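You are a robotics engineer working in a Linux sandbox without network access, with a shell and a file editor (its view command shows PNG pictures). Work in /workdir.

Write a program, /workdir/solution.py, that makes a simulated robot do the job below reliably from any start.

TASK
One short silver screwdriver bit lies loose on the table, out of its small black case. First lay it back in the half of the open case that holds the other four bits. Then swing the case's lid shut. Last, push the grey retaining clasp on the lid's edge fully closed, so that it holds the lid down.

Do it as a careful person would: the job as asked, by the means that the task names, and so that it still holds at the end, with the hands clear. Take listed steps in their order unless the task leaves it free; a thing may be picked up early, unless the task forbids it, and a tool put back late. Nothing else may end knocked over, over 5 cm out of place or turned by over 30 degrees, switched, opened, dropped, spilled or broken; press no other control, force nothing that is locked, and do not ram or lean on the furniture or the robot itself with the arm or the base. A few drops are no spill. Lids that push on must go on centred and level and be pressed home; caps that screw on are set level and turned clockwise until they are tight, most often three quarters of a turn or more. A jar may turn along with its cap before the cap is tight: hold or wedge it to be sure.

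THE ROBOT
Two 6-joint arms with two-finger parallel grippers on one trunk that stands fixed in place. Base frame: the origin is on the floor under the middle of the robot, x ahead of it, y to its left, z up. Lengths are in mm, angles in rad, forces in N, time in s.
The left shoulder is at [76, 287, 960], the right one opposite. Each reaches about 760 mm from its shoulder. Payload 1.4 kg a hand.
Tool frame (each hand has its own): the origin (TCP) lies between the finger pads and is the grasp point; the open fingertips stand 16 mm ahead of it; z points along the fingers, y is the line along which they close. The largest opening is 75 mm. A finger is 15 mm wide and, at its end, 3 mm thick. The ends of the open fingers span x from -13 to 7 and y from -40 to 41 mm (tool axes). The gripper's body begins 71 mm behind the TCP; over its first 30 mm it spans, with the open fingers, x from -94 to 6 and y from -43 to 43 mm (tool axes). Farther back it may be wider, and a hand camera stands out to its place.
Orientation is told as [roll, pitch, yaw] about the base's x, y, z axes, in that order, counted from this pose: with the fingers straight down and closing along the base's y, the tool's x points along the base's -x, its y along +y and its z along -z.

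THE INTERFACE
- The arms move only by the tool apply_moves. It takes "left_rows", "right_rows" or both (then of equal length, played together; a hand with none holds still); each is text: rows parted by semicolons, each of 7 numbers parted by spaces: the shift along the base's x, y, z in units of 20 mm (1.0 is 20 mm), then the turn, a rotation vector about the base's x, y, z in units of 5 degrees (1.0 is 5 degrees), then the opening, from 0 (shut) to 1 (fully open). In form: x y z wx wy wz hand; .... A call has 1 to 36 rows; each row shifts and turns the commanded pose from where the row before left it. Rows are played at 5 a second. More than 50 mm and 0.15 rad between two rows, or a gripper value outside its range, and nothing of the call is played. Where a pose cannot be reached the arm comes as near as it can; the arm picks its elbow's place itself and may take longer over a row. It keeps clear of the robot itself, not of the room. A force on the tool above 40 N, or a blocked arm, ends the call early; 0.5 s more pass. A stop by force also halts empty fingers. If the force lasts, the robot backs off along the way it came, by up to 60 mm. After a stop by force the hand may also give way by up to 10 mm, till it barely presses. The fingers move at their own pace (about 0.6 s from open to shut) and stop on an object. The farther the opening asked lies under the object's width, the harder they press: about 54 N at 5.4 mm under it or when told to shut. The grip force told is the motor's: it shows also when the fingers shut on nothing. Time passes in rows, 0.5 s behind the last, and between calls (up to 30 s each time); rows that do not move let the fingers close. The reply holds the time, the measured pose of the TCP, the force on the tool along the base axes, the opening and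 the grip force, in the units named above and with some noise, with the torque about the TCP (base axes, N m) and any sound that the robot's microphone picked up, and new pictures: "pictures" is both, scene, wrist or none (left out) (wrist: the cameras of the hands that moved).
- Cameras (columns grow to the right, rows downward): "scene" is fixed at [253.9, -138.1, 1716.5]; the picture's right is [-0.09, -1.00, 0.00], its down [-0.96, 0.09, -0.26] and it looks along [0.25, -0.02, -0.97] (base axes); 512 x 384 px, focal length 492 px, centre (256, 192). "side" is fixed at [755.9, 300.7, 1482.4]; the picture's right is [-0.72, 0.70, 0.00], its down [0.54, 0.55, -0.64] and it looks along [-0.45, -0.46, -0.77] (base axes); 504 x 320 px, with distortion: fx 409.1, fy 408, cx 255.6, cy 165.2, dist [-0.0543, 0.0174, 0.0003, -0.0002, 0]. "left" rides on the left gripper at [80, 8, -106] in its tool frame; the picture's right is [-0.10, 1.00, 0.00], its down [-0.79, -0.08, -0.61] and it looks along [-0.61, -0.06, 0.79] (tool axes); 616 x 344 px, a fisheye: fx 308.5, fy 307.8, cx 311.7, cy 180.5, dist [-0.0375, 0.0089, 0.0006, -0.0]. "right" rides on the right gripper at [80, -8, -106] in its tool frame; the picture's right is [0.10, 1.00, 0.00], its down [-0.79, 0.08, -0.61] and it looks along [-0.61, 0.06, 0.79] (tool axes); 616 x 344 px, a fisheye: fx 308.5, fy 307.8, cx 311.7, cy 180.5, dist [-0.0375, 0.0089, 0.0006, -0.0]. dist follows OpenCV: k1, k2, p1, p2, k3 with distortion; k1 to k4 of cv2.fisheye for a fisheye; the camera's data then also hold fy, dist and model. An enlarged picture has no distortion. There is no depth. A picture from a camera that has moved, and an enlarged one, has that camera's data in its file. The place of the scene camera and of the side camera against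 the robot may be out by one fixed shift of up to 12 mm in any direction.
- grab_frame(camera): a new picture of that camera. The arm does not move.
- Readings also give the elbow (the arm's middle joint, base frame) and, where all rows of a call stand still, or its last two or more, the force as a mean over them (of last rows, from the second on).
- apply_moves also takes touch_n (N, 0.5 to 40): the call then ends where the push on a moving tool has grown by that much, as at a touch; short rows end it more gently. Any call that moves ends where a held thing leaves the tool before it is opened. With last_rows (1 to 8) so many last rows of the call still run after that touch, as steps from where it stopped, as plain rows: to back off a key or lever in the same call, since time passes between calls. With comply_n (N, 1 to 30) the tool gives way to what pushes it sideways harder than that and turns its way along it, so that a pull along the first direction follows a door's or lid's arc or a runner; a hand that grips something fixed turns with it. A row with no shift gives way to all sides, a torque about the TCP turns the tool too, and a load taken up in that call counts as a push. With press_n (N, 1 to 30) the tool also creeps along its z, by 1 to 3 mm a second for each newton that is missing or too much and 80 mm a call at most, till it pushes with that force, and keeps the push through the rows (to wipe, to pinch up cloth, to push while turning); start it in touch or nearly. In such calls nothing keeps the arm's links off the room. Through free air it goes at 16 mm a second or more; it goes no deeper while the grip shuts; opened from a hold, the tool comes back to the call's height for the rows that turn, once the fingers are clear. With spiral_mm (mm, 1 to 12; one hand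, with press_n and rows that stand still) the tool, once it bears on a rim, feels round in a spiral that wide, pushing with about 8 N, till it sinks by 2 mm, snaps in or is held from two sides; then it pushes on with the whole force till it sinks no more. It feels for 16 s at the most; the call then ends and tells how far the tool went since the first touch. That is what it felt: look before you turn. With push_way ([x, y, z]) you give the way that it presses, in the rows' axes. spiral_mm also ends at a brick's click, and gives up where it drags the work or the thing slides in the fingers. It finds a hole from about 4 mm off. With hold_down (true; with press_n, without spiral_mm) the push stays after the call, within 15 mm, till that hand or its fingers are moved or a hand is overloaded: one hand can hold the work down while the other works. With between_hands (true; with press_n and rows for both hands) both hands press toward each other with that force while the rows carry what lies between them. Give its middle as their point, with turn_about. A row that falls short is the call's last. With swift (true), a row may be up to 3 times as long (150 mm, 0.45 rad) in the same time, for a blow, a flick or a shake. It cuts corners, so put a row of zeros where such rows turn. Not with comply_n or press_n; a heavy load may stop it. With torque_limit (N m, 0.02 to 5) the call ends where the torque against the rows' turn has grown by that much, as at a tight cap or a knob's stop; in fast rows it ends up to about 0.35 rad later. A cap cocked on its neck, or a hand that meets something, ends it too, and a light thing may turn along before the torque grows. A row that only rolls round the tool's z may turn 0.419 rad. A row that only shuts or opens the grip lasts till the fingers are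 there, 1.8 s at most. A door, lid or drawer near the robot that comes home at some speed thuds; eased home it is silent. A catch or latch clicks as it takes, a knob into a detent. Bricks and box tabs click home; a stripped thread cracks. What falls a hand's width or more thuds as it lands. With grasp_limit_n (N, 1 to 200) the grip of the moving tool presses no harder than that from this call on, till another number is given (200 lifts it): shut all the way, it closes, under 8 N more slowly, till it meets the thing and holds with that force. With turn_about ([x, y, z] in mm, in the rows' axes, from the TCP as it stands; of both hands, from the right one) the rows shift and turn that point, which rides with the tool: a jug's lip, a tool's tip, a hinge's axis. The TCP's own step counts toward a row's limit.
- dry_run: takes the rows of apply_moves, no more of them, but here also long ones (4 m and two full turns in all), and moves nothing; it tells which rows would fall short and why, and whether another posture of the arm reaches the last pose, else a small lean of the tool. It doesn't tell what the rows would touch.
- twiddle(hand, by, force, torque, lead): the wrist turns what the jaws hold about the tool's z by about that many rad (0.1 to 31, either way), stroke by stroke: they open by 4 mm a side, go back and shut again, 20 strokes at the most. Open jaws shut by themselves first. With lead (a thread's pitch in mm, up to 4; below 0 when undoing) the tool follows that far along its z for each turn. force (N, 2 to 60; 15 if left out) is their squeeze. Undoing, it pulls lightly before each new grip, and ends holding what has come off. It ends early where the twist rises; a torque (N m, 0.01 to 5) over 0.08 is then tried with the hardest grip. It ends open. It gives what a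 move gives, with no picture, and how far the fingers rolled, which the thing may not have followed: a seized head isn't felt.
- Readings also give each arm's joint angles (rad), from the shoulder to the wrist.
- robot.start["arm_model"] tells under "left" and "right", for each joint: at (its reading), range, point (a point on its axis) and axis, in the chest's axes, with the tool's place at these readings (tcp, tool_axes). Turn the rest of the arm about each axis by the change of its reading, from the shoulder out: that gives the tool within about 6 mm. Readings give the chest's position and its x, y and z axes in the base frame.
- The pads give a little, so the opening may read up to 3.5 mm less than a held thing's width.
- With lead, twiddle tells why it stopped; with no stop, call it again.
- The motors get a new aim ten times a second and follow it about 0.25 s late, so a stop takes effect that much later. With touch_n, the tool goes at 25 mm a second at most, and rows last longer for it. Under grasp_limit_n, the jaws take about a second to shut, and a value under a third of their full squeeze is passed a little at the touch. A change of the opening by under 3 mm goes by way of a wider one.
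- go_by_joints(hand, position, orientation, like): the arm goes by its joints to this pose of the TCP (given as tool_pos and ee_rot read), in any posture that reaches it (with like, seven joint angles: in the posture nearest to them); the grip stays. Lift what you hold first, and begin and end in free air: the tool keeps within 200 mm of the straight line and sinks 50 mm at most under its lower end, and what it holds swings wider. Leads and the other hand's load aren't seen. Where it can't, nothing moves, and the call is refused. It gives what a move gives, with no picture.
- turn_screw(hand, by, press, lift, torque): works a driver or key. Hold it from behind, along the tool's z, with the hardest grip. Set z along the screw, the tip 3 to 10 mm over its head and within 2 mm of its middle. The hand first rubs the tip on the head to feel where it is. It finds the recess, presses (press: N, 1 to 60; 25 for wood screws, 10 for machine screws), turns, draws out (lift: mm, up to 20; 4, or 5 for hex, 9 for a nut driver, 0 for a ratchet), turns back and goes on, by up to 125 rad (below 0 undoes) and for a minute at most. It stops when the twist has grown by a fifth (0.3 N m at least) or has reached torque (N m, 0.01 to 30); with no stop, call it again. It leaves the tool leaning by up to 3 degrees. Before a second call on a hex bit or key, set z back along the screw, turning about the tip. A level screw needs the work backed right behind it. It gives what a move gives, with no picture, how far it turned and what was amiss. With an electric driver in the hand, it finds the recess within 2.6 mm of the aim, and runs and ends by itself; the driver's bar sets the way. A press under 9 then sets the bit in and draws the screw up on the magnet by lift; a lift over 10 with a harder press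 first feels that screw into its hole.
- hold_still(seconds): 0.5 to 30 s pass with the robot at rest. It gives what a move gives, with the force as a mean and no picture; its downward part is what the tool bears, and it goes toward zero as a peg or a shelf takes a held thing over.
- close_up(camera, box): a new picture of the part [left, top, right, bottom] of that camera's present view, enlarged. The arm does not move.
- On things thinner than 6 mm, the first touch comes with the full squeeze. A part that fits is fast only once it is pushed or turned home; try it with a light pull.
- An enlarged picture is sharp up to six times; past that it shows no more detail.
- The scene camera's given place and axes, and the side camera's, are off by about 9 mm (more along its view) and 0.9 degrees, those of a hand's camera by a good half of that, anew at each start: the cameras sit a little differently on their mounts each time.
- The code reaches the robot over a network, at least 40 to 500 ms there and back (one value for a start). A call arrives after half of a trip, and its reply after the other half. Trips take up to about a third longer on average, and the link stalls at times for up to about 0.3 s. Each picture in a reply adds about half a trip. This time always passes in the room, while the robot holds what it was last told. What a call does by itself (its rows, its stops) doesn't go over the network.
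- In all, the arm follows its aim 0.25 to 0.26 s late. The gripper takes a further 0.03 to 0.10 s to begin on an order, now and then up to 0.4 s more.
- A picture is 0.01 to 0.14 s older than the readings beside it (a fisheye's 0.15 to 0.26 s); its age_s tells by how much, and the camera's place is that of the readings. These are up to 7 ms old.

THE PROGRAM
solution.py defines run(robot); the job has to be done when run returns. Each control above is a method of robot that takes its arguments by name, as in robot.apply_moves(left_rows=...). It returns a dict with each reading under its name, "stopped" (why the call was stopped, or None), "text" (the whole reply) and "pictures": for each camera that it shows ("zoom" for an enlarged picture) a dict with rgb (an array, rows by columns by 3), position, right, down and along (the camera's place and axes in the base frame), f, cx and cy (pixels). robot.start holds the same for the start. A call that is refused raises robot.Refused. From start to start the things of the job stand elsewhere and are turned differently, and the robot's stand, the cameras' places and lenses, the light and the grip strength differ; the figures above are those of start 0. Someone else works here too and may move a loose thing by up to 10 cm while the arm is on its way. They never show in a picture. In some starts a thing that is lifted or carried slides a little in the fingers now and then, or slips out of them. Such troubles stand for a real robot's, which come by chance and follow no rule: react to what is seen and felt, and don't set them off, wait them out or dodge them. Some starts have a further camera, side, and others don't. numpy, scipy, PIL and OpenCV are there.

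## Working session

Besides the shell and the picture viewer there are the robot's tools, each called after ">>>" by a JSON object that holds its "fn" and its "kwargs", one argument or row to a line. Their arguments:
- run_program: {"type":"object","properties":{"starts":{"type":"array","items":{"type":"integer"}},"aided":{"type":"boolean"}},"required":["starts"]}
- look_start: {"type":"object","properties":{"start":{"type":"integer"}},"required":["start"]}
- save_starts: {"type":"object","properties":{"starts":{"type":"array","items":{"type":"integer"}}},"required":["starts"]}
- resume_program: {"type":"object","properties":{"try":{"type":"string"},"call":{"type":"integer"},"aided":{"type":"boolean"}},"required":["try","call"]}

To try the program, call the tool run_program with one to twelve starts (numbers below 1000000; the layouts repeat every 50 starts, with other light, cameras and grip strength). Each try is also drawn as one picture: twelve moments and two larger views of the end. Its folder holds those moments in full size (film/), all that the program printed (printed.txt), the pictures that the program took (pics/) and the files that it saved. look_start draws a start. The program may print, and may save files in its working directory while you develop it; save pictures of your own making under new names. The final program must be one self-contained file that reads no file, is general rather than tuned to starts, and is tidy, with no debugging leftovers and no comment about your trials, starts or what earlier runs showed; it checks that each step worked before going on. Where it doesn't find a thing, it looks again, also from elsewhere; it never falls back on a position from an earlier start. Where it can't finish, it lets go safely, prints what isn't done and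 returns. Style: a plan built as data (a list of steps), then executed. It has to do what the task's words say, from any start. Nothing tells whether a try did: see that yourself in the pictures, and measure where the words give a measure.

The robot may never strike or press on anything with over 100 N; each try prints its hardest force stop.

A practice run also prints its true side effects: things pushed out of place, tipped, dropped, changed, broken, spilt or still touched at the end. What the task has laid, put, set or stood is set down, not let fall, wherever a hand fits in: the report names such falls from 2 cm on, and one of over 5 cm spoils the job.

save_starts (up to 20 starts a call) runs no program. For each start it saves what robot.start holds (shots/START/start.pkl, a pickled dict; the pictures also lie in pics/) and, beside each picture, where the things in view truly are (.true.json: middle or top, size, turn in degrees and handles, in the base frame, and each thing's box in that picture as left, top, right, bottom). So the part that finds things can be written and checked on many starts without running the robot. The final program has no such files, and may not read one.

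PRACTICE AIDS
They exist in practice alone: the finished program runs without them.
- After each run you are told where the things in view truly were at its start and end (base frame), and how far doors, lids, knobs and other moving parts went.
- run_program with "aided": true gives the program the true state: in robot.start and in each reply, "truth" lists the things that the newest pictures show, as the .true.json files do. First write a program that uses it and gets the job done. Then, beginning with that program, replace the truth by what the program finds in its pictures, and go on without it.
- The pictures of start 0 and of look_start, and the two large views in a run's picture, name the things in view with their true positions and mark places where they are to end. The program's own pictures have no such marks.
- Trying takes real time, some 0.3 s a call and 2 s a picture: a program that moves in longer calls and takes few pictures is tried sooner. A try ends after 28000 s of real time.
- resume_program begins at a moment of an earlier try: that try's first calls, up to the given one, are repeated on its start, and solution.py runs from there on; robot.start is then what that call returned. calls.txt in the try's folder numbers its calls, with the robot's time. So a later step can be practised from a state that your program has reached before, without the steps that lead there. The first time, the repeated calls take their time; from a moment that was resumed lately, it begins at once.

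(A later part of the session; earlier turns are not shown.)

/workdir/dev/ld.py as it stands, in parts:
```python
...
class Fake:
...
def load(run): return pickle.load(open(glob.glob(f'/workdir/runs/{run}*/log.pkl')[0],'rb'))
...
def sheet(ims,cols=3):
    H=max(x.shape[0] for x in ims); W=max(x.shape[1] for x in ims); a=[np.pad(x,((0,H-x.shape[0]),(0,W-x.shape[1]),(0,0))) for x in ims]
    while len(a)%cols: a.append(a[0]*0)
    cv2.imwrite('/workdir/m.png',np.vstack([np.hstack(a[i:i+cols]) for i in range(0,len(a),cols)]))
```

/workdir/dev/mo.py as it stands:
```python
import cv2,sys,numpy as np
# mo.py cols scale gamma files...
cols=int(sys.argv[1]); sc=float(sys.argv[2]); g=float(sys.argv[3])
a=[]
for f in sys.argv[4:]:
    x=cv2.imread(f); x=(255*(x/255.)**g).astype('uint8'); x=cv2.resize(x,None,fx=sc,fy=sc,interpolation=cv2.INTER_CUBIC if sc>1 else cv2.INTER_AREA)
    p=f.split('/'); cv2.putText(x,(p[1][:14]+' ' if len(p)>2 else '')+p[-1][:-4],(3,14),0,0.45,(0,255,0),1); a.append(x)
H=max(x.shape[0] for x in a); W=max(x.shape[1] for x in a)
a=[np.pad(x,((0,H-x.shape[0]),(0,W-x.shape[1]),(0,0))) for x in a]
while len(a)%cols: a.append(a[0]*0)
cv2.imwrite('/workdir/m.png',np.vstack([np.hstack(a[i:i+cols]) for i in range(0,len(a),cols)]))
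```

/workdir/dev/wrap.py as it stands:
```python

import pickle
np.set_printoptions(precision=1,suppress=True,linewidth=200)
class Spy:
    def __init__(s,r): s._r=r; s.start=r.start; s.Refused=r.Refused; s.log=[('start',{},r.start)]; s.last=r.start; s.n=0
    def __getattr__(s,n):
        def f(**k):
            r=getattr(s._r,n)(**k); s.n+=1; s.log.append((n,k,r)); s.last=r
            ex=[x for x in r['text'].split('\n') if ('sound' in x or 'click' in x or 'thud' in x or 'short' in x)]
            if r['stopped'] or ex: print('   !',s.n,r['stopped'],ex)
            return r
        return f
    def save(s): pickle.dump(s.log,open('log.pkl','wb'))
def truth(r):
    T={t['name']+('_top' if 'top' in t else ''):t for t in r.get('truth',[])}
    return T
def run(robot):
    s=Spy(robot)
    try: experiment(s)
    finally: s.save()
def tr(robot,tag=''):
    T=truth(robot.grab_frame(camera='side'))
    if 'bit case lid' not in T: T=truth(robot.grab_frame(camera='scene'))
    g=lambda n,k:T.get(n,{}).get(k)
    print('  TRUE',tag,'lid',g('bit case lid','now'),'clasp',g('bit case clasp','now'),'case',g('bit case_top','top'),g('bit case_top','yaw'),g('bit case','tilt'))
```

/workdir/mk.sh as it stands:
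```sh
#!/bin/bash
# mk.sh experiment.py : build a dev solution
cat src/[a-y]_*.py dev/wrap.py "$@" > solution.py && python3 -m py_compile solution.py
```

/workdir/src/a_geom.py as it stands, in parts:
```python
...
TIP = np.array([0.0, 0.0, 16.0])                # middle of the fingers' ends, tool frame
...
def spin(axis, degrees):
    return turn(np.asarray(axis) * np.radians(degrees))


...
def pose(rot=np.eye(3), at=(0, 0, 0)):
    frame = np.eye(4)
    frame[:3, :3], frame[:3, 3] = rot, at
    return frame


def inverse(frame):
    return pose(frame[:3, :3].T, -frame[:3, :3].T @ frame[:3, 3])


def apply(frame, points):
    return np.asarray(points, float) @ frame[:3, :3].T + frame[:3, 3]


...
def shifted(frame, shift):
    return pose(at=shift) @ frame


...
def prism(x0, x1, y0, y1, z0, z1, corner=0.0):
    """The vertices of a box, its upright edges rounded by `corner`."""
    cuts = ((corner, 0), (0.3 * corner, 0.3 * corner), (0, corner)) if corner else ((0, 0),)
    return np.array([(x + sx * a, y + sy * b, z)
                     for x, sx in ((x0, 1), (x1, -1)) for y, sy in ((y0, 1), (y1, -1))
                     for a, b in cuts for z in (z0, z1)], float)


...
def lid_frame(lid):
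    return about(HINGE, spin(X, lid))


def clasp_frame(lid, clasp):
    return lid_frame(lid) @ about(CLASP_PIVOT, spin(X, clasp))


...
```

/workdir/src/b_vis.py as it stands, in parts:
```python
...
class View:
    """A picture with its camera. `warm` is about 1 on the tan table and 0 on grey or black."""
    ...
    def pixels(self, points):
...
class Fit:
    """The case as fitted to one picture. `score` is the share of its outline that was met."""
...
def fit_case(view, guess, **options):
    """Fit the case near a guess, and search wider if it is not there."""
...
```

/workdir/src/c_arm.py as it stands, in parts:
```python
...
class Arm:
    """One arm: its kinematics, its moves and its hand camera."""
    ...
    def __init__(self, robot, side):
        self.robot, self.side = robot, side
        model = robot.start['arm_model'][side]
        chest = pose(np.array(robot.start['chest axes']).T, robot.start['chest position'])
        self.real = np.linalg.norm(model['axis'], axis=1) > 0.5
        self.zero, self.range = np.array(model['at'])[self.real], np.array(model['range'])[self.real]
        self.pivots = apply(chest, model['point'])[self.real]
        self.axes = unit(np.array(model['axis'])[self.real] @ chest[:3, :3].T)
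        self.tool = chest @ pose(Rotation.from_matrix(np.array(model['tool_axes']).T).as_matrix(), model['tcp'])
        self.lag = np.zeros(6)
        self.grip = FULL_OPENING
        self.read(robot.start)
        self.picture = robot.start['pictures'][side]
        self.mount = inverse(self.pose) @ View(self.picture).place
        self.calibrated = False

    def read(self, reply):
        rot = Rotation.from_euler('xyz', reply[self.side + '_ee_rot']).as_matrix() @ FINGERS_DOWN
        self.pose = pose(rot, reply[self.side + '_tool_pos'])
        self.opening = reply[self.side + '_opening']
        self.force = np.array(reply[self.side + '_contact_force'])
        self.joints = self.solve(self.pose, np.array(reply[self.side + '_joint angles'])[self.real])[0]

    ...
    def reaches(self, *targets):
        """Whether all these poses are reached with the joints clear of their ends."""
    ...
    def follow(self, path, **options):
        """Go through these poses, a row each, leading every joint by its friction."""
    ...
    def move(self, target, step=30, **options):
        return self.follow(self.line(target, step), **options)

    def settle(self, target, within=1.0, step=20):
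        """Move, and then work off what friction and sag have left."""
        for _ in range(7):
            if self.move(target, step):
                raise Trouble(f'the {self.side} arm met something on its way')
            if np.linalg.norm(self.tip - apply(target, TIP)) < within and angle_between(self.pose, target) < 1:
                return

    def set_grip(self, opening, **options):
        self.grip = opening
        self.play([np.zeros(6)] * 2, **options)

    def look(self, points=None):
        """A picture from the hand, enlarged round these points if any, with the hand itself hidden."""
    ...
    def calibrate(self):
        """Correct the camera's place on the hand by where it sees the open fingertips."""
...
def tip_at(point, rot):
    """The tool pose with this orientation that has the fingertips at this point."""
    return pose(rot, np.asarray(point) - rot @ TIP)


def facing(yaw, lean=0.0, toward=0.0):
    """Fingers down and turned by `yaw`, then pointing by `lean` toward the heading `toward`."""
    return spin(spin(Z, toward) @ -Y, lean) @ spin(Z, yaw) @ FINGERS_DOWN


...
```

```bash
cd /workdir; cat > dev/t10.py <<'E'
exec(open('/workdir/dev/ld.py').read())
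st=pickle.load(open('shots/4/start.pkl','rb'))
L=Arm(Fake(st),'left'); R=Arm(Fake(st),'right')
print(L.range, L.pivots[:3])
def fing(arm,c,p,rot,g):
    off=np.array([0,g/2,0]); k=1 if (rot@off)[2]<0 else -1
    return tip_at(c+p-rot@(k*off),rot)
for name,arm,p,leans,tw,g in (('L start',L,[-23,140,6],(45,50,55),-90,40),('L start',L,[-23,108,6],(45,50,55),-90,40),('L end',L,[-23,5,88],(20,30,40,50),-90,40),('L hold',L,[0,10,35],(20,30,40,50),-90,0),
   ('R catch',R,[0,-24,67],(30,40,50),90,0),('R end',R,[0,-36,4],(30,40,50),90,0),('R out',R,[0,-75,10],(30,40,50),90,0)):
  for lean in leans:
    s=''
    for x in (450,500,550):
      for y in (-50,0,50):
        c=np.array([x,y,800.]); best='-'
        for i,pitch in enumerate((0,10,20,30)):
            rot=spin(-Y,pitch)@facing(0,lean,tw)
            if arm.reaches(fing(arm,c,np.array(p),rot,g)): best=str(pitch); break
        s+='%3s'%best
      s+=' |'
    print(name,p,lean,s)
E
python3 dev/t10.py
```

```text
[[-2.6  3. ]
 [-1.5  2.1]
 [ 0.   3.1]
 [-1.5  1.5]
 [ 0.   3.1]
 [-2.1  2.1]] [[  59.9  300.1  919. ]
 [  77.9  291.4  959.9]
 [ 103.9  279.  1222.3]]
L start [-23, 140, 6] 45   0  0  0 |  0  0  0 |  0  0  0 |
L start [-23, 140, 6] 50   0  0  0 |  0  0  0 |  0  0  0 |
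L start [-23, 140, 6] 55   0  0  0 |  0  0  0 |  0  0  0 |
L start [-23, 108, 6] 45   0  0  0 |  0  0  0 |  0  0  0 |
L start [-23, 108, 6] 50   0  0  0 |  0  0  0 |  0  0  0 |
L start [-23, 108, 6] 55   0  0  0 |  0  0  0 |  0  0  0 |
L end [-23, 5, 88] 20   0  0  0 | 10 10  0 | 30 20 10 |
L end [-23, 5, 88] 30   0  0  0 | 10  0  0 | 20 10 10 |
L end [-23, 5, 88] 40   0  0  0 |  0  0  0 | 10 10 10 |
L end [-23, 5, 88] 50   0  0  0 |  0  0  0 | 10  0  0 |
L hold [0, 10, 35] 20   0  0  0 | 10 10  0 | 20 20 10 |
L hold [0, 10, 35] 30   0  0  0 | 10  0  0 | 20 10 10 |
L hold [0, 10, 35] 40   0  0  0 |  0  0  0 | 10 10 10 |
L hold [0, 10, 35] 50   0  0  0 |  0  0  0 | 10 10  0 |
R catch [0, -24, 67] 30   0  0  0 |  0  0 10 | 10 10 20 |
R catch [0, -24, 67] 40   0  0  0 |  0  0  0 | 10 10 10 |
R catch [0, -24, 67] 50   0  0  0 |  0  0  0 | 10 10 10 |
R end [0, -36, 4] 30   0  0  0 |  0  0  0 | 10 10 10 |
R end [0, -36, 4] 40   0  0  0 |  0  0  0 | 10 10 10 |
R end [0, -36, 4] 50   0  0  0 |  0  0  0 |  0  0 10 |
R out [0, -75, 10] 30   0  0  0 |  0  0  0 | 10 10 10 |
R out [0, -75, 10] 40   0  0  0 |  0  0  0 | 10 10 10 |
R out [0, -75, 10] 50   0  0  0 |  0  0  0 |  0  0  0 |
```

```bash
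cd /workdir; sed -i 's/rot=spin(-Y,pitch)@facing(0,lean,tw)/rot=spin(Z,-pitch*np.sign(tw))@facing(0,lean,tw)/' dev/t10.py; python3 dev/t10.py | tail -n +5
cat > dev/e7.py <<'E'
def experiment(robot):
    A=Arm(robot,'right'); B=Arm(robot,'left'); c=np.array(truth(robot.start)['bit case_top']['top'])*[1,1,0]+[0,0,800]
    A.grip=55; A.move(tip_at([380,-300,880],facing(0,10,0))); A.set_grip(55); print('cal',A.calibrate())
    B.grip=55; B.move(tip_at([380,250,880],facing(0,10,0))); B.set_grip(55); print('cal',B.calibrate())
    fit=Fit(pose(at=c),0,0); B.grip=40
    def at(arm,p,R):
        off=np.array([0,arm.grip/2,0]); k=1 if (R@off)[2]<0 else -1
        return fit.frame@tip_at(np.array(p)-R@(k*off),R)
    def see(arm,**o):
        v=arm.look(apply(fit.frame,prism(-65,65,-65,135 if fit.lid<90 else 50,0,40))); f=fit_case(v,fit,**o); T=inverse(f.frame)@arm.pose
        off=np.array([0,arm.grip/2,0]); k=1 if (T[:3,:3]@off)[2]<0 else -1
        print('fit %.2f %d'%(f.score,f.count),'%.1f %.1f'%(f.lid,f.clasp),'finger in case',apply(T,TIP+k*off),arm.force); return f
    R=facing(0,50,-90)
    B.settle(at(B,[-20,140,40],R)); fit=see(B)
    B.settle(at(B,[-20,135,8],R)); fit=see(B)
    B.move(at(B,[-20,112,7],R),step=6); see(B); tr(robot)
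    p0=np.array([-20,111,9.])
    path=[at(B,apply(lid_frame(th),p0),facing(0,50-max(0,min(th-30,60))/3,-90)) for th in range(0,91,5)]
    B.follow(path); tr(robot,90)
    for th in (100,110,120):
        B.move(at(B,apply(lid_frame(th),p0),facing(0,30,-90)),step=5); tr(robot,th)
    B.move(shifted(B.pose,[0,100,30])); tr(robot,'away')
    fit=Fit(pose(at=c),180,8); R=facing(0,45,90); A.grip=0
    A.settle(at(A,[0,-80,60],R)); fit=see(A,free_clasp=True)
    A.settle(at(A,[22,-50,30],R)); fit=see(A,free_clasp=True); tr(robot,'above')
    for a in (20,40,55,70,80,90,100,115):
        A.move(at(A,apply(clasp_frame(180,a),[22,103.5+14,15-1.5]),R),step=4); print(A.force); tr(robot,a)
    see(A,free_clasp=True)
    A.move(at(A,[0,-80,60],R)); fit.clasp=80; see(A,free_clasp=True); tr(robot,'end')
E
./mk.sh dev/e7.py
```

```text
 [ 0.   3.1]
 [-2.1  2.1]] [[  59.9  300.1  919. ]
 [  77.9  291.4  959.9]
 [ 103.9  279.  1222.3]]
L start [-23, 140, 6] 45   0  0  0 |  0  0  0 |  0  0  0 |
L start [-23, 140, 6] 50   0  0  0 |  0  0  0 |  0  0  0 |
L start [-23, 140, 6] 55   0  0  0 |  0  0  0 |  0  0  0 |
L start [-23, 108, 6] 45   0  0  0 |  0  0  0 |  0  0  0 |
L start [-23, 108, 6] 50   0  0  0 |  0  0  0 |  0  0  0 |
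L start [-23, 108, 6] 55   0  0  0 |  0  0  0 |  0  0  0 |
L end [-23, 5, 88] 20   0  0  0 | 30 10  0 |  -  - 30 |
L end [-23, 5, 88] 30   0  0  0 | 10  0  0 | 30 20 10 |
L end [-23, 5, 88] 40   0  0  0 |  0  0  0 | 20 10 10 |
L end [-23, 5, 88] 50   0  0  0 |  0  0  0 | 10  0  0 |
L hold [0, 10, 35] 20   0  0  0 | 20 10  0 |  -  - 30 |
L hold [0, 10, 35] 30   0  0  0 | 10  0  0 | 30 20 10 |
L hold [0, 10, 35] 40   0  0  0 |  0  0  0 | 10 10 10 |
L hold [0, 10, 35] 50   0  0  0 |  0  0  0 | 10 10  0 |
R catch [0, -24, 67] 30   0  0  0 |  0  0 10 | 20 20 30 |
R catch [0, -24, 67] 40   0  0  0 |  0  0  0 | 10 10 20 |
R catch [0, -24, 67] 50   0  0  0 |  0  0  0 | 10 10 10 |
R end [0, -36, 4] 30   0  0  0 |  0  0  0 | 10 10 20 |
R end [0, -36, 4] 40   0  0  0 |  0  0  0 | 10 10 10 |
R end [0, -36, 4] 50   0  0  0 |  0  0  0 |  0  0 10 |
R out [0, -75, 10] 30   0  0  0 |  0  0  0 | 10 10 10 |
R out [0, -75, 10] 40   0  0  0 |  0  0  0 | 10 10 10 |
R out [0, -75, 10] 50   0  0  0 |  0  0  0 |  0  0  0 |
```

>>> {"fn": "run_program", "kwargs": {
  "starts": [4],
  "aided": true
}}

```text
start 4: the program ran to its end; ended at 50 s after 57 calls; force stops 0; side effects: none; picture: runs/012_start4/film.png
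truly, at the start (base frame, mm): narrow slotted bit middle [518.0, -181.0, 803.0], turned 147.0 degrees; bit case top [500.0, 0.0, 803.0], turned -90.0 degrees; bit case lid middle [500.0, 69.0, 805.0], turned to -0.0 degrees (shut 180.0, open 0.0); bit case clasp middle [500.0, 114.0, 815.0], turned to -0.0 degrees (shut 90.0, open 0.0); small cross-head bit middle [485.0, 0.0, 807.0], turned -90.0 degrees; wide slotted bit middle [500.0, 0.0, 807.0], turned -90.0 degrees; bit case middle [500.0, -2.0, 809.0], turned -90.0 degrees; large cross-head bit middle [515.0, 0.0, 807.0], turned -90.0 degrees; hex bit middle [530.0, 0.0, 807.0], turned -90.0 degrees
truly, at the end (base frame, mm): narrow slotted bit middle [518.0, -181.0, 803.0], turned 147.0 degrees; bit case top [501.0, 2.0, 803.0], turned -87.0 degrees; bit case lid middle [501.0, 2.0, 831.0], turned to 180.0 degrees (shut 180.0, open 0.0); bit case clasp middle [503.0, -32.0, 810.0], turned to 90.0 degrees (shut 90.0, open 0.0); bit case middle [501.0, 0.0, 809.0], turned -87.0 degrees; small cross-head bit middle [486.0, 2.0, 807.0], turned -87.0 degrees; guitar tone knob middle [670.0, -283.0, 853.0], turned to 150.0 degrees (shut 0.0, open 300.0); guitar volume knob middle [698.0, -299.0, 853.0], turned to 0.0 degrees (shut 0.0, open 300.0); pickup selector switch middle [727.0, -313.0, 858.0], turned to -28.0 degrees (shut -28.0, open 28.0); hex key middle [781.0, 29.0, 806.0], turned -90.0 degrees; ash test board middle [690.0, 320.0, 821.0], turned 0.0 degrees; parts tray middle [822.0, 74.0, 820.0], turned -93.0 degrees; electric guitar middle [1066.0, -398.0, 829.0], turned -30.0 degrees; sanding block middle [630.0, 460.0, 815.0], turned -10.0 degrees; neck pickup middle [897.0, -303.0, 848.0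], slid to -0.0 (shut -3.0, open 2.0)
truly, parts that move: bit case lid turns from 180 (shut) to 0 (open) degrees: -0 at the start, -0 to 180 on the way, 180 at the end; bit case clasp turns from 90 (shut) to 0 (open) degrees: -0 at the start, -0 to 90.1 on the way, 90 at the end; guitar tone knob turns from 0 (shut) to 300 (open) degrees: 150 at the start, 150 to 150 on the way, 150 at the end; guitar volume knob turns from 0 (shut) to 300 (open) degrees: 0 at the start, 0 to 0 on the way, 0 at the end; pickup selector switch turns from -28 (shut) to 28 (open) degrees: -28 at the start, -28 to -28 on the way, -28 at the end; neck pickup slides from -3 (shut) to 2 (open) mm: -0 at the start, -0 to -0 on the way, -0 at the end
cal True
cal True
fit 0.91 187 0.0 0.0 finger in case [-25.6 140.9  42.8] [-5.6 -0.1  0.5]
fit 0.86 185 0.0 0.0 finger in case [-19.8 136.7   7.6] [-1.2  0.1  0.6]
fit 0.87 160 0.0 0.0 finger in case [-23.1 112.1   5.6] [ 8.   0.5 -1.7]
  TRUE  lid 0.1 clasp 0.2 case [501.0, -2.0, 803.0] -90.0 0
  TRUE 90 lid 88.6 clasp 5.0 case [501.0, -3.0, 803.0] -90.0 0
  TRUE 100 lid 96.9 clasp 5.2 case [501.0, -3.0, 803.0] -90.0 0
  TRUE 110 lid 107.8 clasp 5.2 case [501.0, -3.0, 803.0] -90.0 0
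   ! 22 None ['heard: thud']
  TRUE 120 lid 180.0 clasp 5.4 case [500.0, -3.0, 803.0] -90.0 0
  TRUE away lid 180.0 clasp 5.4 case [500.0, -3.0, 803.0] -90.0 0
fit 0.95 158 180.0 0.2 finger in case [  0.3 -78.8  54.2] [-4.  -0.2  1.7]
fit 0.95 161 180.0 0.8 finger in case [ 21.  -47.8  27.8] [ 6.1  1.  -1.1]
  TRUE above lid 180.0 clasp 5.4 case [500.0, -3.0, 803.0] -90.0 0
[-7.  -1.4 -0.3]
  TRUE 20 lid 180.0 clasp 19.4 case [500.0, -3.0, 803.0] -90.0 0
[-10.7  -1.3   1.1]
  TRUE 40 lid 180.0 clasp 36.8 case [500.0, -3.0, 803.0] -90.0 0
[ 0.9 -0.9  1. ]
  TRUE 55 lid 180.0 clasp 48.7 case [500.0, -3.0, 803.0] -89.0 0
[-3.6 -0.9  0.3]
  TRUE 70 lid 180.0 clasp 57.8 case [501.0, -2.0, 803.0] -89.0 0
[ 9.2  1.3 -0.5]
  TRUE 80 lid 180.0 clasp 80.0 case [501.0, -2.0, 803.0] -89.0 0
   ! 48 None ['heard: click']
[10.8  0.5 -2.2]
  TRUE 90 lid 180.0 clasp 90.0 case [501.0, -2.0, 803.0] -89.0 0
[10.9  0.8 -3.2]
  TRUE 100 lid 180.0 clasp 90.0 case [501.0, -1.0, 803.0] -88.0 0
[-2.7 -0.9  1.5]
  TRUE 115 lid 180.0 clasp 90.0 case [501.0, 2.0, 803.0] -87.0 0
fit 0.78 122 180.0 -3.4 finger in case [ 20.3 -36.4   9.3] [-2.7 -0.9  1.5]
fit 0.87 140 180.0 86.0 finger in case [ -8.1 -84.9  55. ] [ 9.2  0.8 -1.8]
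  TRUE end lid 180.0 clasp 90.0 case [501.0, 2.0, 803.0] -87.0 0
```

View /workdir/runs/012_start4/film.png

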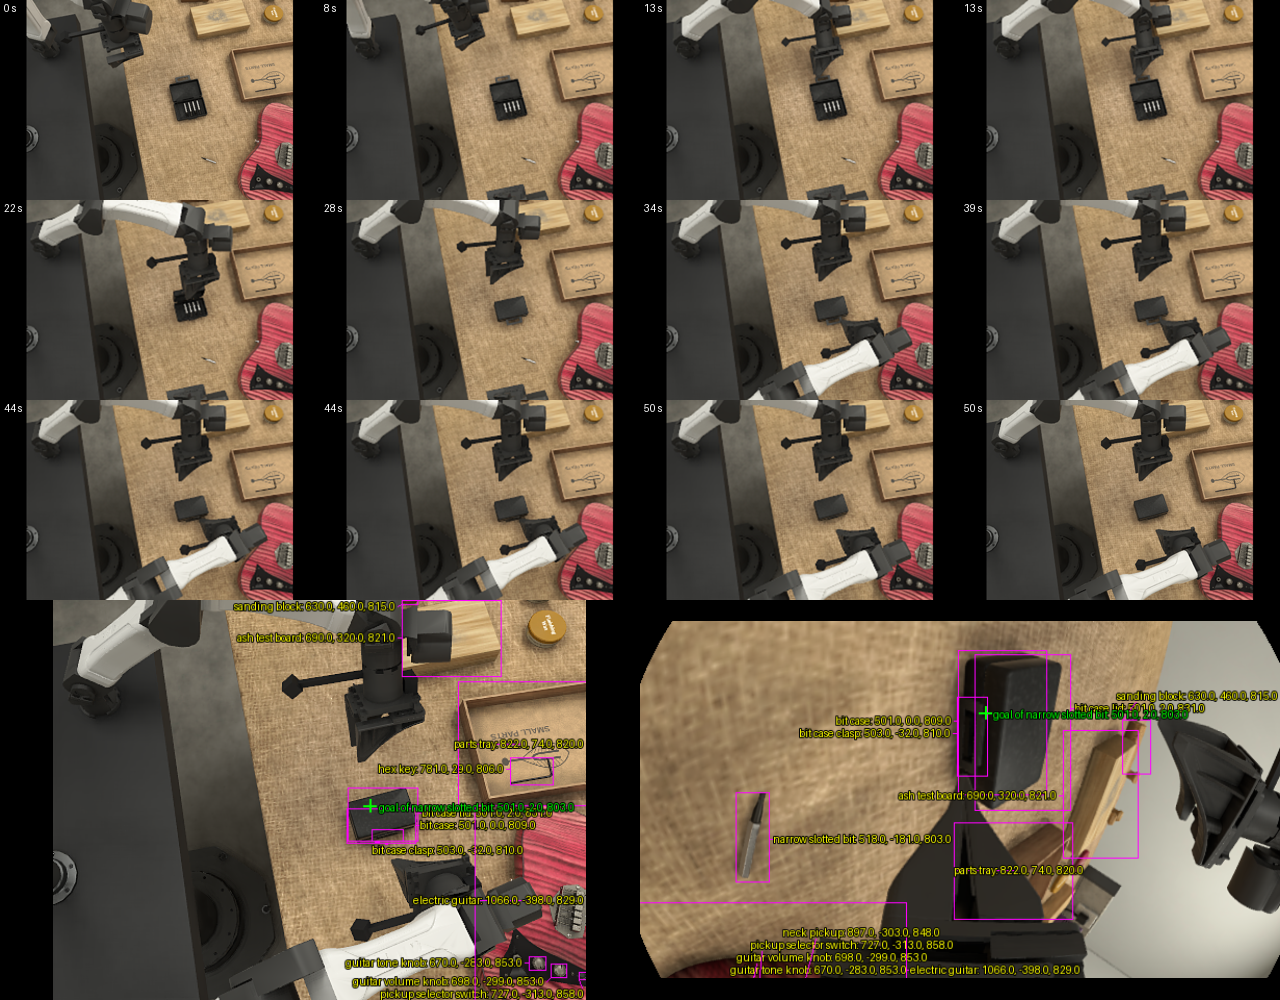

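```bash
cd /workdir; ls runs/012_start4/pics/*zoom.png; python3 dev/mo.py 4 0.6 0.65 $(ls runs/012_start4/pics/*zoom.png | tail -n +3)
```

```text
runs/012_start4/pics/003_zoom.png
runs/012_start4/pics/007_zoom.png
runs/012_start4/pics/009_zoom.png
runs/012_start4/pics/014_zoom.png
runs/012_start4/pics/016_zoom.png
runs/012_start4/pics/032_zoom.png
runs/012_start4/pics/041_zoom.png
runs/012_start4/pics/061_zoom.png
runs/012_start4/pics/064_zoom.png
```

View /workdir/m.png

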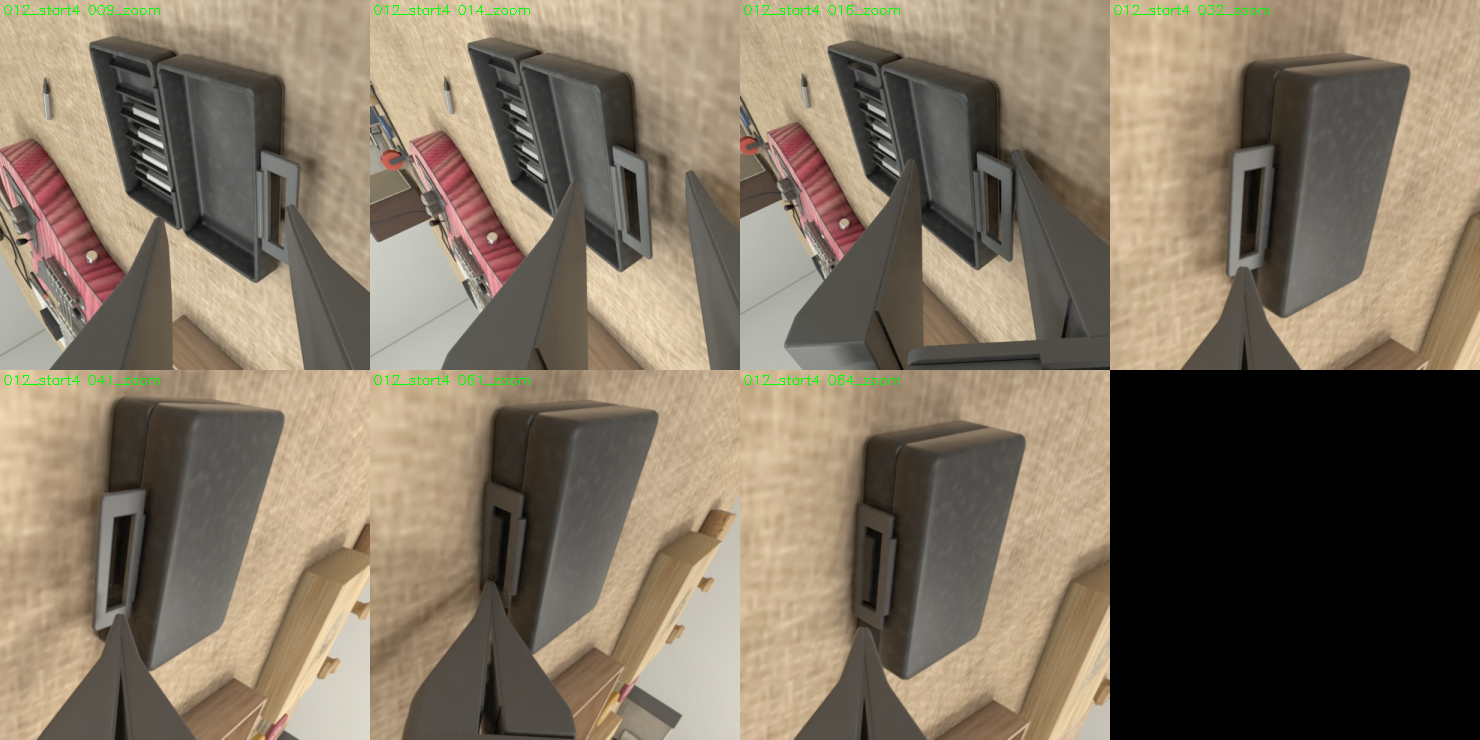

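```bash
cd /workdir
cat > dev/t11.py <<'E'
exec(open('/workdir/dev/ld.py').read())
import json
def things(n):
    T={}
    for cam in ('scene','side','left','right'):
        for t in json.load(open(f'shots/{n}/pics/000_{cam}.true.json'))['things']: T[t['name']+('_top' if 'top' in t else '')]=t
    return T
if __name__=='__main__':
  for n in range(50):
    T=things(n); c=np.array(T['bit case_top']['top']) if 'bit case_top' in T else None; b=T.get('narrow slotted bit')
    if b is None or c is None: print(n,'missing',c); continue
    p=np.array(b['centre'])-c; d=spin(Z,b['yaw'])@X
    pts=p[:2]+np.linspace(-25,25,11)[:,None]*d[:2]
    gap=np.hypot(np.maximum(abs(pts[:,0])-52.5,0),np.maximum(np.maximum(-35-pts[:,1],pts[:,1]-102),0)).min()
    print(n,c[:2],b['centre'][:2],'rel',p[:2],b['yaw'],'gap %.0f'%gap)
  st=pickle.load(open('shots/4/start.pkl','rb')); R=Arm(Fake(st),'right')
  for yaw in (90,-90):
   for pitch in (0,10,20):
    s=''
    for x in (450,500,550):
      for y in (-50,0,50):
        best='-'
        for roll in range(0,45,5):
            rot=spin(-Y,roll)@spin(X,pitch)@facing(yaw)
            if R.reaches(*[tip_at([x-30+dx,y+dy,800+z],rot) for dx,dy,z in ((8,8,10),(0,0,45))]): best=str(roll); break
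        s+='%3s'%best
      s+=' |'
    print(yaw,pitch,s)
E
python3 dev/t11.py
```

```text
0 [550.   0.] [567.0, -169.0] rel [  17. -169.] -10.0 gap 130
1 [500.  50.] [497.0, -23.0] rel [ -3. -73.] -121.0 gap 17
2 [550.   0.] [471.0, -227.0] rel [ -79. -227.] 137.0 gap 181
3 [500.  50.] [519.0, -207.0] rel [  19. -257.] -56.0 gap 201
4 [500.   0.] [518.0, -181.0] rel [  18. -181.] 147.0 gap 132
5 [500.  50.] [399.0, -45.0] rel [-101.  -95.] -53.0 gap 75
6 [450.  50.] [330.0, -171.0] rel [-120. -221.] 178.0 gap 192
7 [450. -50.] [410.0, -292.0] rel [ -40. -242.] -160.0 gap 198
8 [500.   0.] [444.0, -60.0] rel [-56. -60.] -16.0 gap 25
9 [500.  50.] [524.0, -110.0] rel [  24. -160.] 23.0 gap 115
10 [550. -50.] [403.0, -123.0] rel [-147.  -73.] -112.0 gap 86
11 [500.   0.] [423.0, -214.0] rel [ -77. -214.] -95.0 gap 156
12 [550.   0.] [409.0, -113.0] rel [-141. -113.] 28.0 gap 94
13 [500.  50.] [486.0, -42.0] rel [-14. -92.] -49.0 gap 38
14 [500.  50.] [353.0, -114.0] rel [-147. -164.] -147.0 gap 137
15 [450. -50.] [428.0, -325.0] rel [ -22. -275.] -50.0 gap 221
16 [450.   0.] [287.0, -63.0] rel [-163.  -63.] -166.0 gap 89
17 [450. -50.] [331.0, -110.0] rel [-119.  -60.] -125.0 gap 52
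18 [450.  50.] [320.0, -51.0] rel [-130. -101.] 165.0 gap 90
19 [450.  50.] [309.0, -118.0] rel [-141. -168.] 71.0 gap 136
20 [450. -50.] [384.0, -191.0] rel [ -66. -141.] 91.0 gap 82
21 [450.  50.] [352.0, 12.0] rel [-98. -38.] 98.0 gap 46
22 [500. -50.] [444.0, -216.0] rel [ -56. -166.] -40.0 gap 117
23 [550. -50.] [430.0, -175.0] rel [-120. -125.] -80.0 gap 97
24 [500.  50.] [454.0, -128.0] rel [ -46. -178.] -45.0 gap 126
25 [500.   0.] [403.0, -125.0] rel [ -97. -125.] 14.0 gap 86
26 [550.   0.] [416.0, -121.0] rel [-134. -121.] -49.0 gap 118
27 [500.  50.] [332.0, -43.0] rel [-168.  -93.] 166.0 gap 111
28 [550. -50.] [533.0, -184.0] rel [ -17. -134.] -42.0 gap 82
29 [500.  50.] [382.0, 40.0] rel [-118.  -10.] -155.0 gap 43
30 [450.   0.] [372.0, -164.0] rel [ -78. -164.] 139.0 gap 121
31 [500. -50.] [484.0, -243.0] rel [ -16. -193.] -128.0 gap 138
32 [550.  50.] [426.0, -7.0] rel [-124.  -57.] 77.0 gap 66
33 [500.   0.] [400.0, -166.0] rel [-100. -166.] 154.0 gap 139
34 [450.   0.] [365.0, -116.0] rel [ -85. -116.] 123.0 gap 76
35 [500.   0.] [470.0, -222.0] rel [ -30. -222.] -32.0 gap 174
36 [500. -50.] [420.0, -208.0] rel [ -80. -158.] 103.0 gap 104
37 [500.   0.] [382.0, -117.0] rel [-118. -117.] -119.0 gap 80
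38 [500.   0.] [520.0, -235.0] rel [  20. -235.] 59.0 gap 179
39 [500.  50.] [414.0, -162.0] rel [ -86. -212.] 111.0 gap 159
40 [550.   0.] [472.0, -75.0] rel [-78. -75.] 115.0 gap 40
41 [500.   0.] [527.0, -146.0] rel [  27. -146.] 154.0 gap 100
42 [550.   0.] [485.0, -197.0] rel [ -65. -197.] -101.0 gap 138
43 [500.   0.] [405.0, -20.0] rel [-95. -20.] -30.0 gap 21
44 [500. -50.] [419.0, -116.0] rel [-81. -66.] -59.0 gap 40
45 [500.   0.] [388.0, -133.0] rel [-112. -133.] 85.0 gap 93
46 [500.  50.] [400.0, -31.0] rel [-100.  -81.] 116.0 gap 63
47 [500. -50.] [396.0, -174.0] rel [-104. -124.] -34.0 gap 103
48 [500.   0.] [470.0, -110.0] rel [ -30. -110.] -166.0 gap 69
49 [550.   0.] [569.0, -161.0] rel [  19. -161.] -159.0 gap 117
90 0   0  0 10 |  0 10 20 | 10 20 30 |
90 10   0  0  0 |  0  0 10 |  5 10 20 |
90 20   0  0  0 |  0  0  0 |  0  5 15 |
-90 0   -  -  - |  -  -  - |  -  -  - |
-90 10   -  -  - |  -  -  - |  0  -  - |
-90 20   -  -  - |  0  -  - |  0 40  - |
```

```bash
cd /workdir; cat > dev/t12.py <<'E'
exec(open('/workdir/dev/t11.py').read().split("if __name__")[0])
ims=[]
for n in range(50):
    st=pickle.load(open(f'shots/{n}/start.pkl','rb')); T=things(n); b=T['narrow slotted bit']
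    v=View(st['pictures']['scene'])
    g=np.stack(np.meshgrid(np.arange(-70,70,1.),np.arange(-70,70,1.)),-1); P=np.concatenate([g[...,::-1]*-1,0*g[...,:1]],-1)+b['centre']
    px=v.pixels(P).astype(np.float32)
    im=cv2.remap(v.rgb,px,None,cv2.INTER_LINEAR)[:,:,::-1].astype('uint8').copy()
    t=cv2.remap(v.tint,px,None,cv2.INTER_LINEAR); t=np.repeat((np.clip(t,0,1.3)*190).astype('uint8')[...,None],3,2)
    cv2.putText(im,str(n),(2,12),0,.45,(0,255,0),1); ims.append(np.hstack([im,t]))
sheet(ims,6)
E
python3 dev/t12.py
```

```text
(no output)
```

View /workdir/m.png

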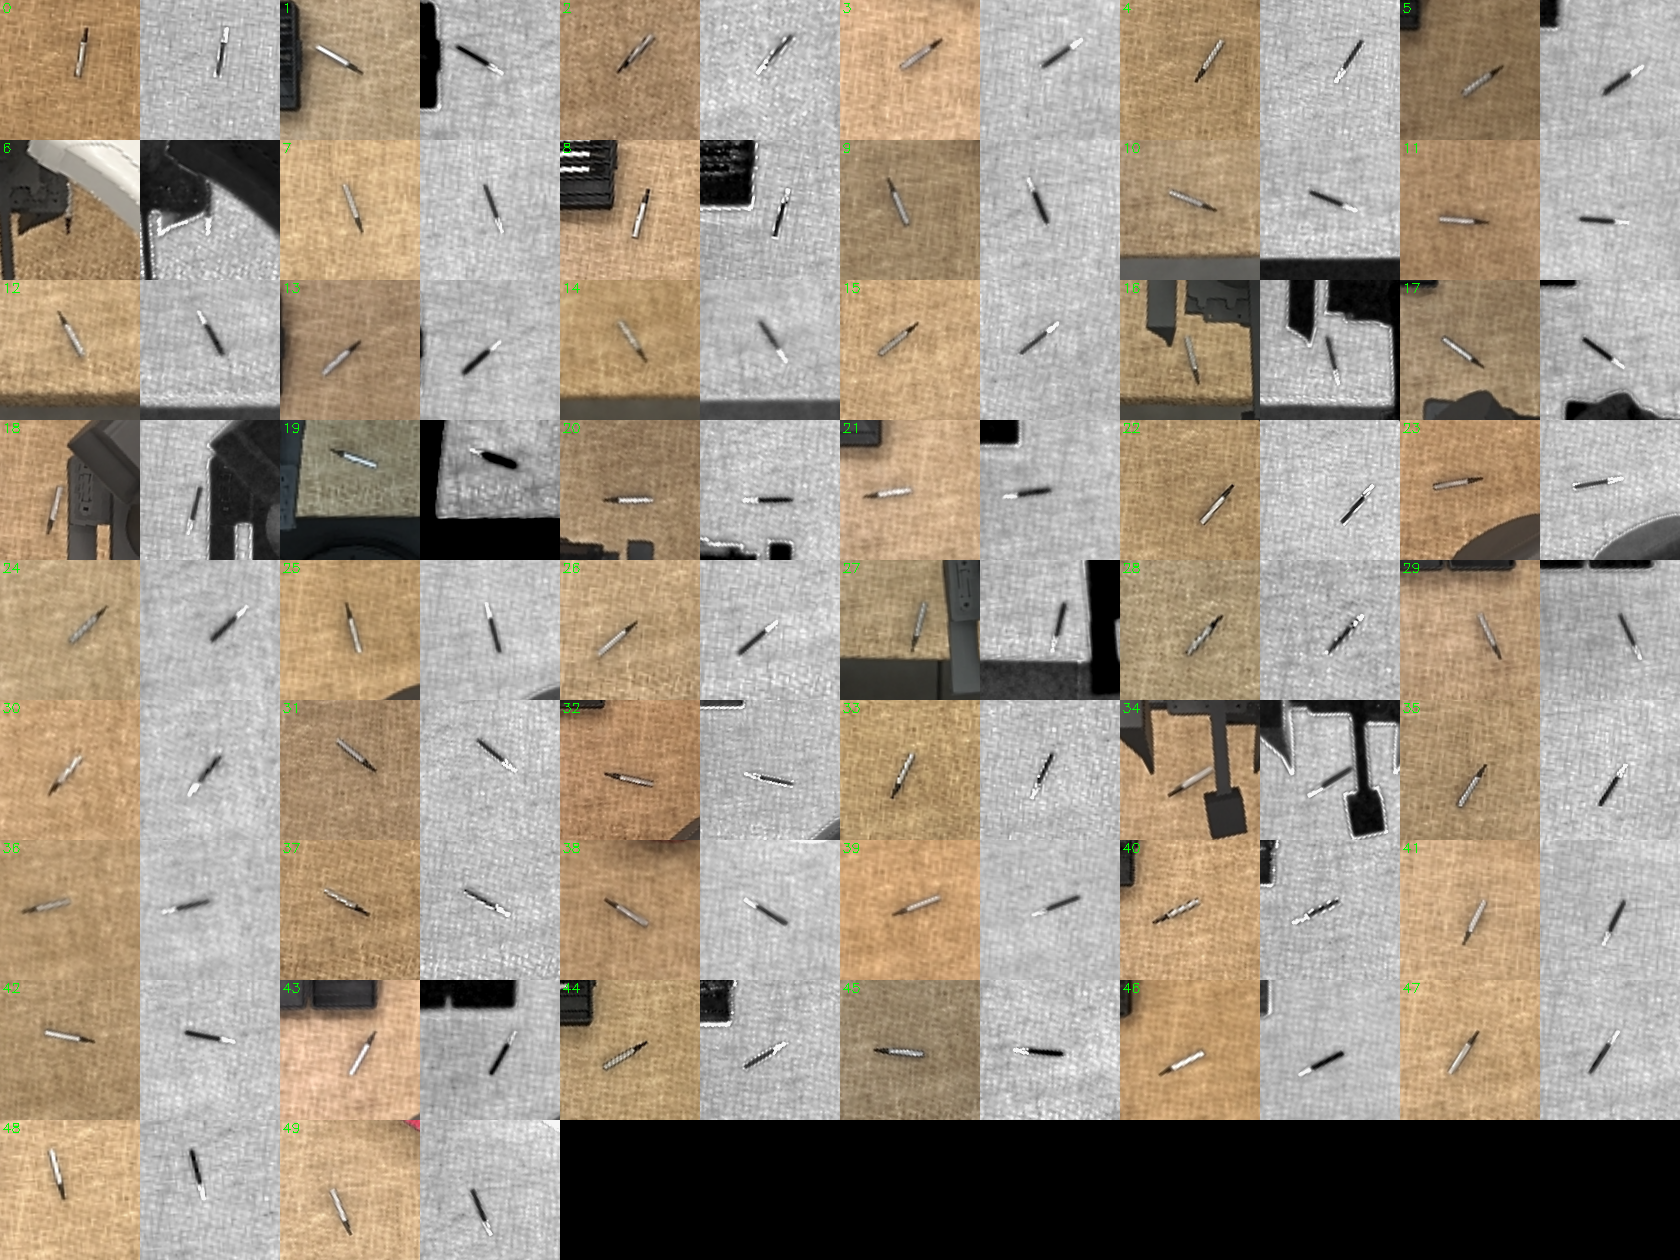

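```bash
cd /workdir; cat > dev/t13.py <<'E'
exec(open('/workdir/dev/t11.py').read().split("if __name__")[0])
np.set_printoptions(precision=2)
out=[]
for n in range(50):
    st=pickle.load(open(f'shots/{n}/start.pkl','rb')); s=''
    for cam in ('scene','side','left','right'):
        rgb=st['pictures'][cam]['rgb'].reshape(-1,3).astype(float); r,g,b=rgb.T
        d=(r-b)*(g>0.68*r); q=np.percentile(d,88); t=np.median(rgb[d>0.6*q],0)
        lo=(d<0.3*q)&(g>0.68*r)&(g>50); ne=np.median(rgb[lo,0]/np.maximum(rgb[lo,2],1)) if lo.sum()>2000 else np.nan
        s+=' | %3.0f %.2f %.2f n%.2f  %.2f'%(t[0],t[1]/t[0],t[0]/t[2],ne,t[0]/t[2]/ne); out.append([t[0],t[1]/t[0],t[0]/t[2],ne,t[0]/t[2]/ne])
    if n%4==3: print(n,s)
out=np.array(out).reshape(50,4,5)
for k in range(4): print(np.nanpercentile(out[:,k],[0,5,50,95,100],axis=0).T)
E
python3 dev/t13.py
```

```text
3  | 209 0.83 1.54 n1.09  1.41 | 201 0.80 1.63 n1.13  1.45 | 189 0.85 1.51 n1.08  1.40 | 166 0.90 1.36 n0.96  1.42
7  | 208 0.85 1.54 n1.03  1.50 | 222 0.82 1.62 n1.12  1.44 | 213 0.85 1.53 n1.10  1.40 | 201 0.88 1.45 n1.04  1.39
11  | 167 0.81 1.62 n1.06  1.53 | 158 0.85 1.49 n1.02  1.46 | 132 0.83 1.55 n1.07  1.45 | 170 0.81 1.63 n1.17  1.40
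15  | 194 0.84 1.58 n1.06  1.49 | 205 0.85 1.52 n1.05  1.44 | 173 0.91 1.27 n0.91  1.40 | 219 0.84 1.59 n1.13  1.40
19  | 140 0.96 1.23 n0.84  1.46 | 127 0.87 1.48 n1.01  1.46 | 161 0.88 1.44 n1.00  1.44 | 162 0.89 1.40 n0.99  1.42
23  | 187 0.80 1.70 n1.12  1.52 | 189 0.83 1.60 n1.12  1.42 | 158 0.85 1.58 n1.11  1.42 | 181 0.87 1.52 n1.08  1.41
27  | 171 0.88 1.49 n0.97  1.53 | 178 0.88 1.45 n1.02  1.42 | 165 0.89 1.45 n1.01  1.43 | 184 0.88 1.45 n1.05  1.38
31  | 161 0.83 1.55 n1.03  1.51 | 201 0.84 1.52 n1.05  1.46 | 210 0.86 1.43 n1.01  1.41 | 232 0.86 1.43 n1.03  1.40
35  | 172 0.85 1.54 n1.02  1.50 | 193 0.85 1.51 n1.06  1.42 | 169 0.84 1.54 n1.09  1.41 | 191 0.84 1.55 n1.12  1.38
39  | 200 0.79 1.75 n1.15  1.52 | 225 0.76 1.81 n1.30  1.40 | 169 0.82 1.66 n1.16  1.43 | 173 0.80 1.75 n1.25  1.40
43  | 227 0.82 1.52 n1.01  1.51 | 176 0.82 1.63 n1.12  1.45 | 174 0.83 1.58 n1.13  1.39 | 161 0.78 1.71 n1.24  1.38
47  | 204 0.83 1.59 n1.06  1.51 | 192 0.81 1.64 n1.14  1.43 | 217 0.82 1.58 n1.15  1.38 | 209 0.80 1.66 n1.23  1.35
[[132.   151.15 179.5  208.   227.  ]
 [  0.77   0.79   0.83   0.88   0.96]
 [  1.23   1.44   1.58   1.77   1.83]
 [  0.84   0.98   1.07   1.17   1.31]
 [  1.37   1.4    1.49   1.54   1.57]]
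[[127.   155.9  179.   203.65 225.  ]
 [  0.76   0.8    0.83   0.89   0.94]
 [  1.26   1.42   1.61   1.77   1.81]
 [  0.86   0.98   1.1    1.22   1.3 ]
 [  1.4    1.42   1.45   1.48   1.49]]
[[132.   148.   173.5  212.55 220.  ]
 [  0.78   0.79   0.83   0.89   0.93]
 [  1.27   1.41   1.6    1.76   1.85]
 [  0.91   0.96   1.12   1.26   1.3 ]
 [  1.36   1.38   1.42   1.46   1.48]]
[[138.   144.4  173.5  210.1  232.  ]
 [  0.78   0.79   0.83   0.89   0.9 ]
 [  1.36   1.41   1.63   1.74   1.82]
 [  0.96   1.     1.15   1.24   1.29]
 [  1.35   1.37   1.41   1.44   1.45]]
```

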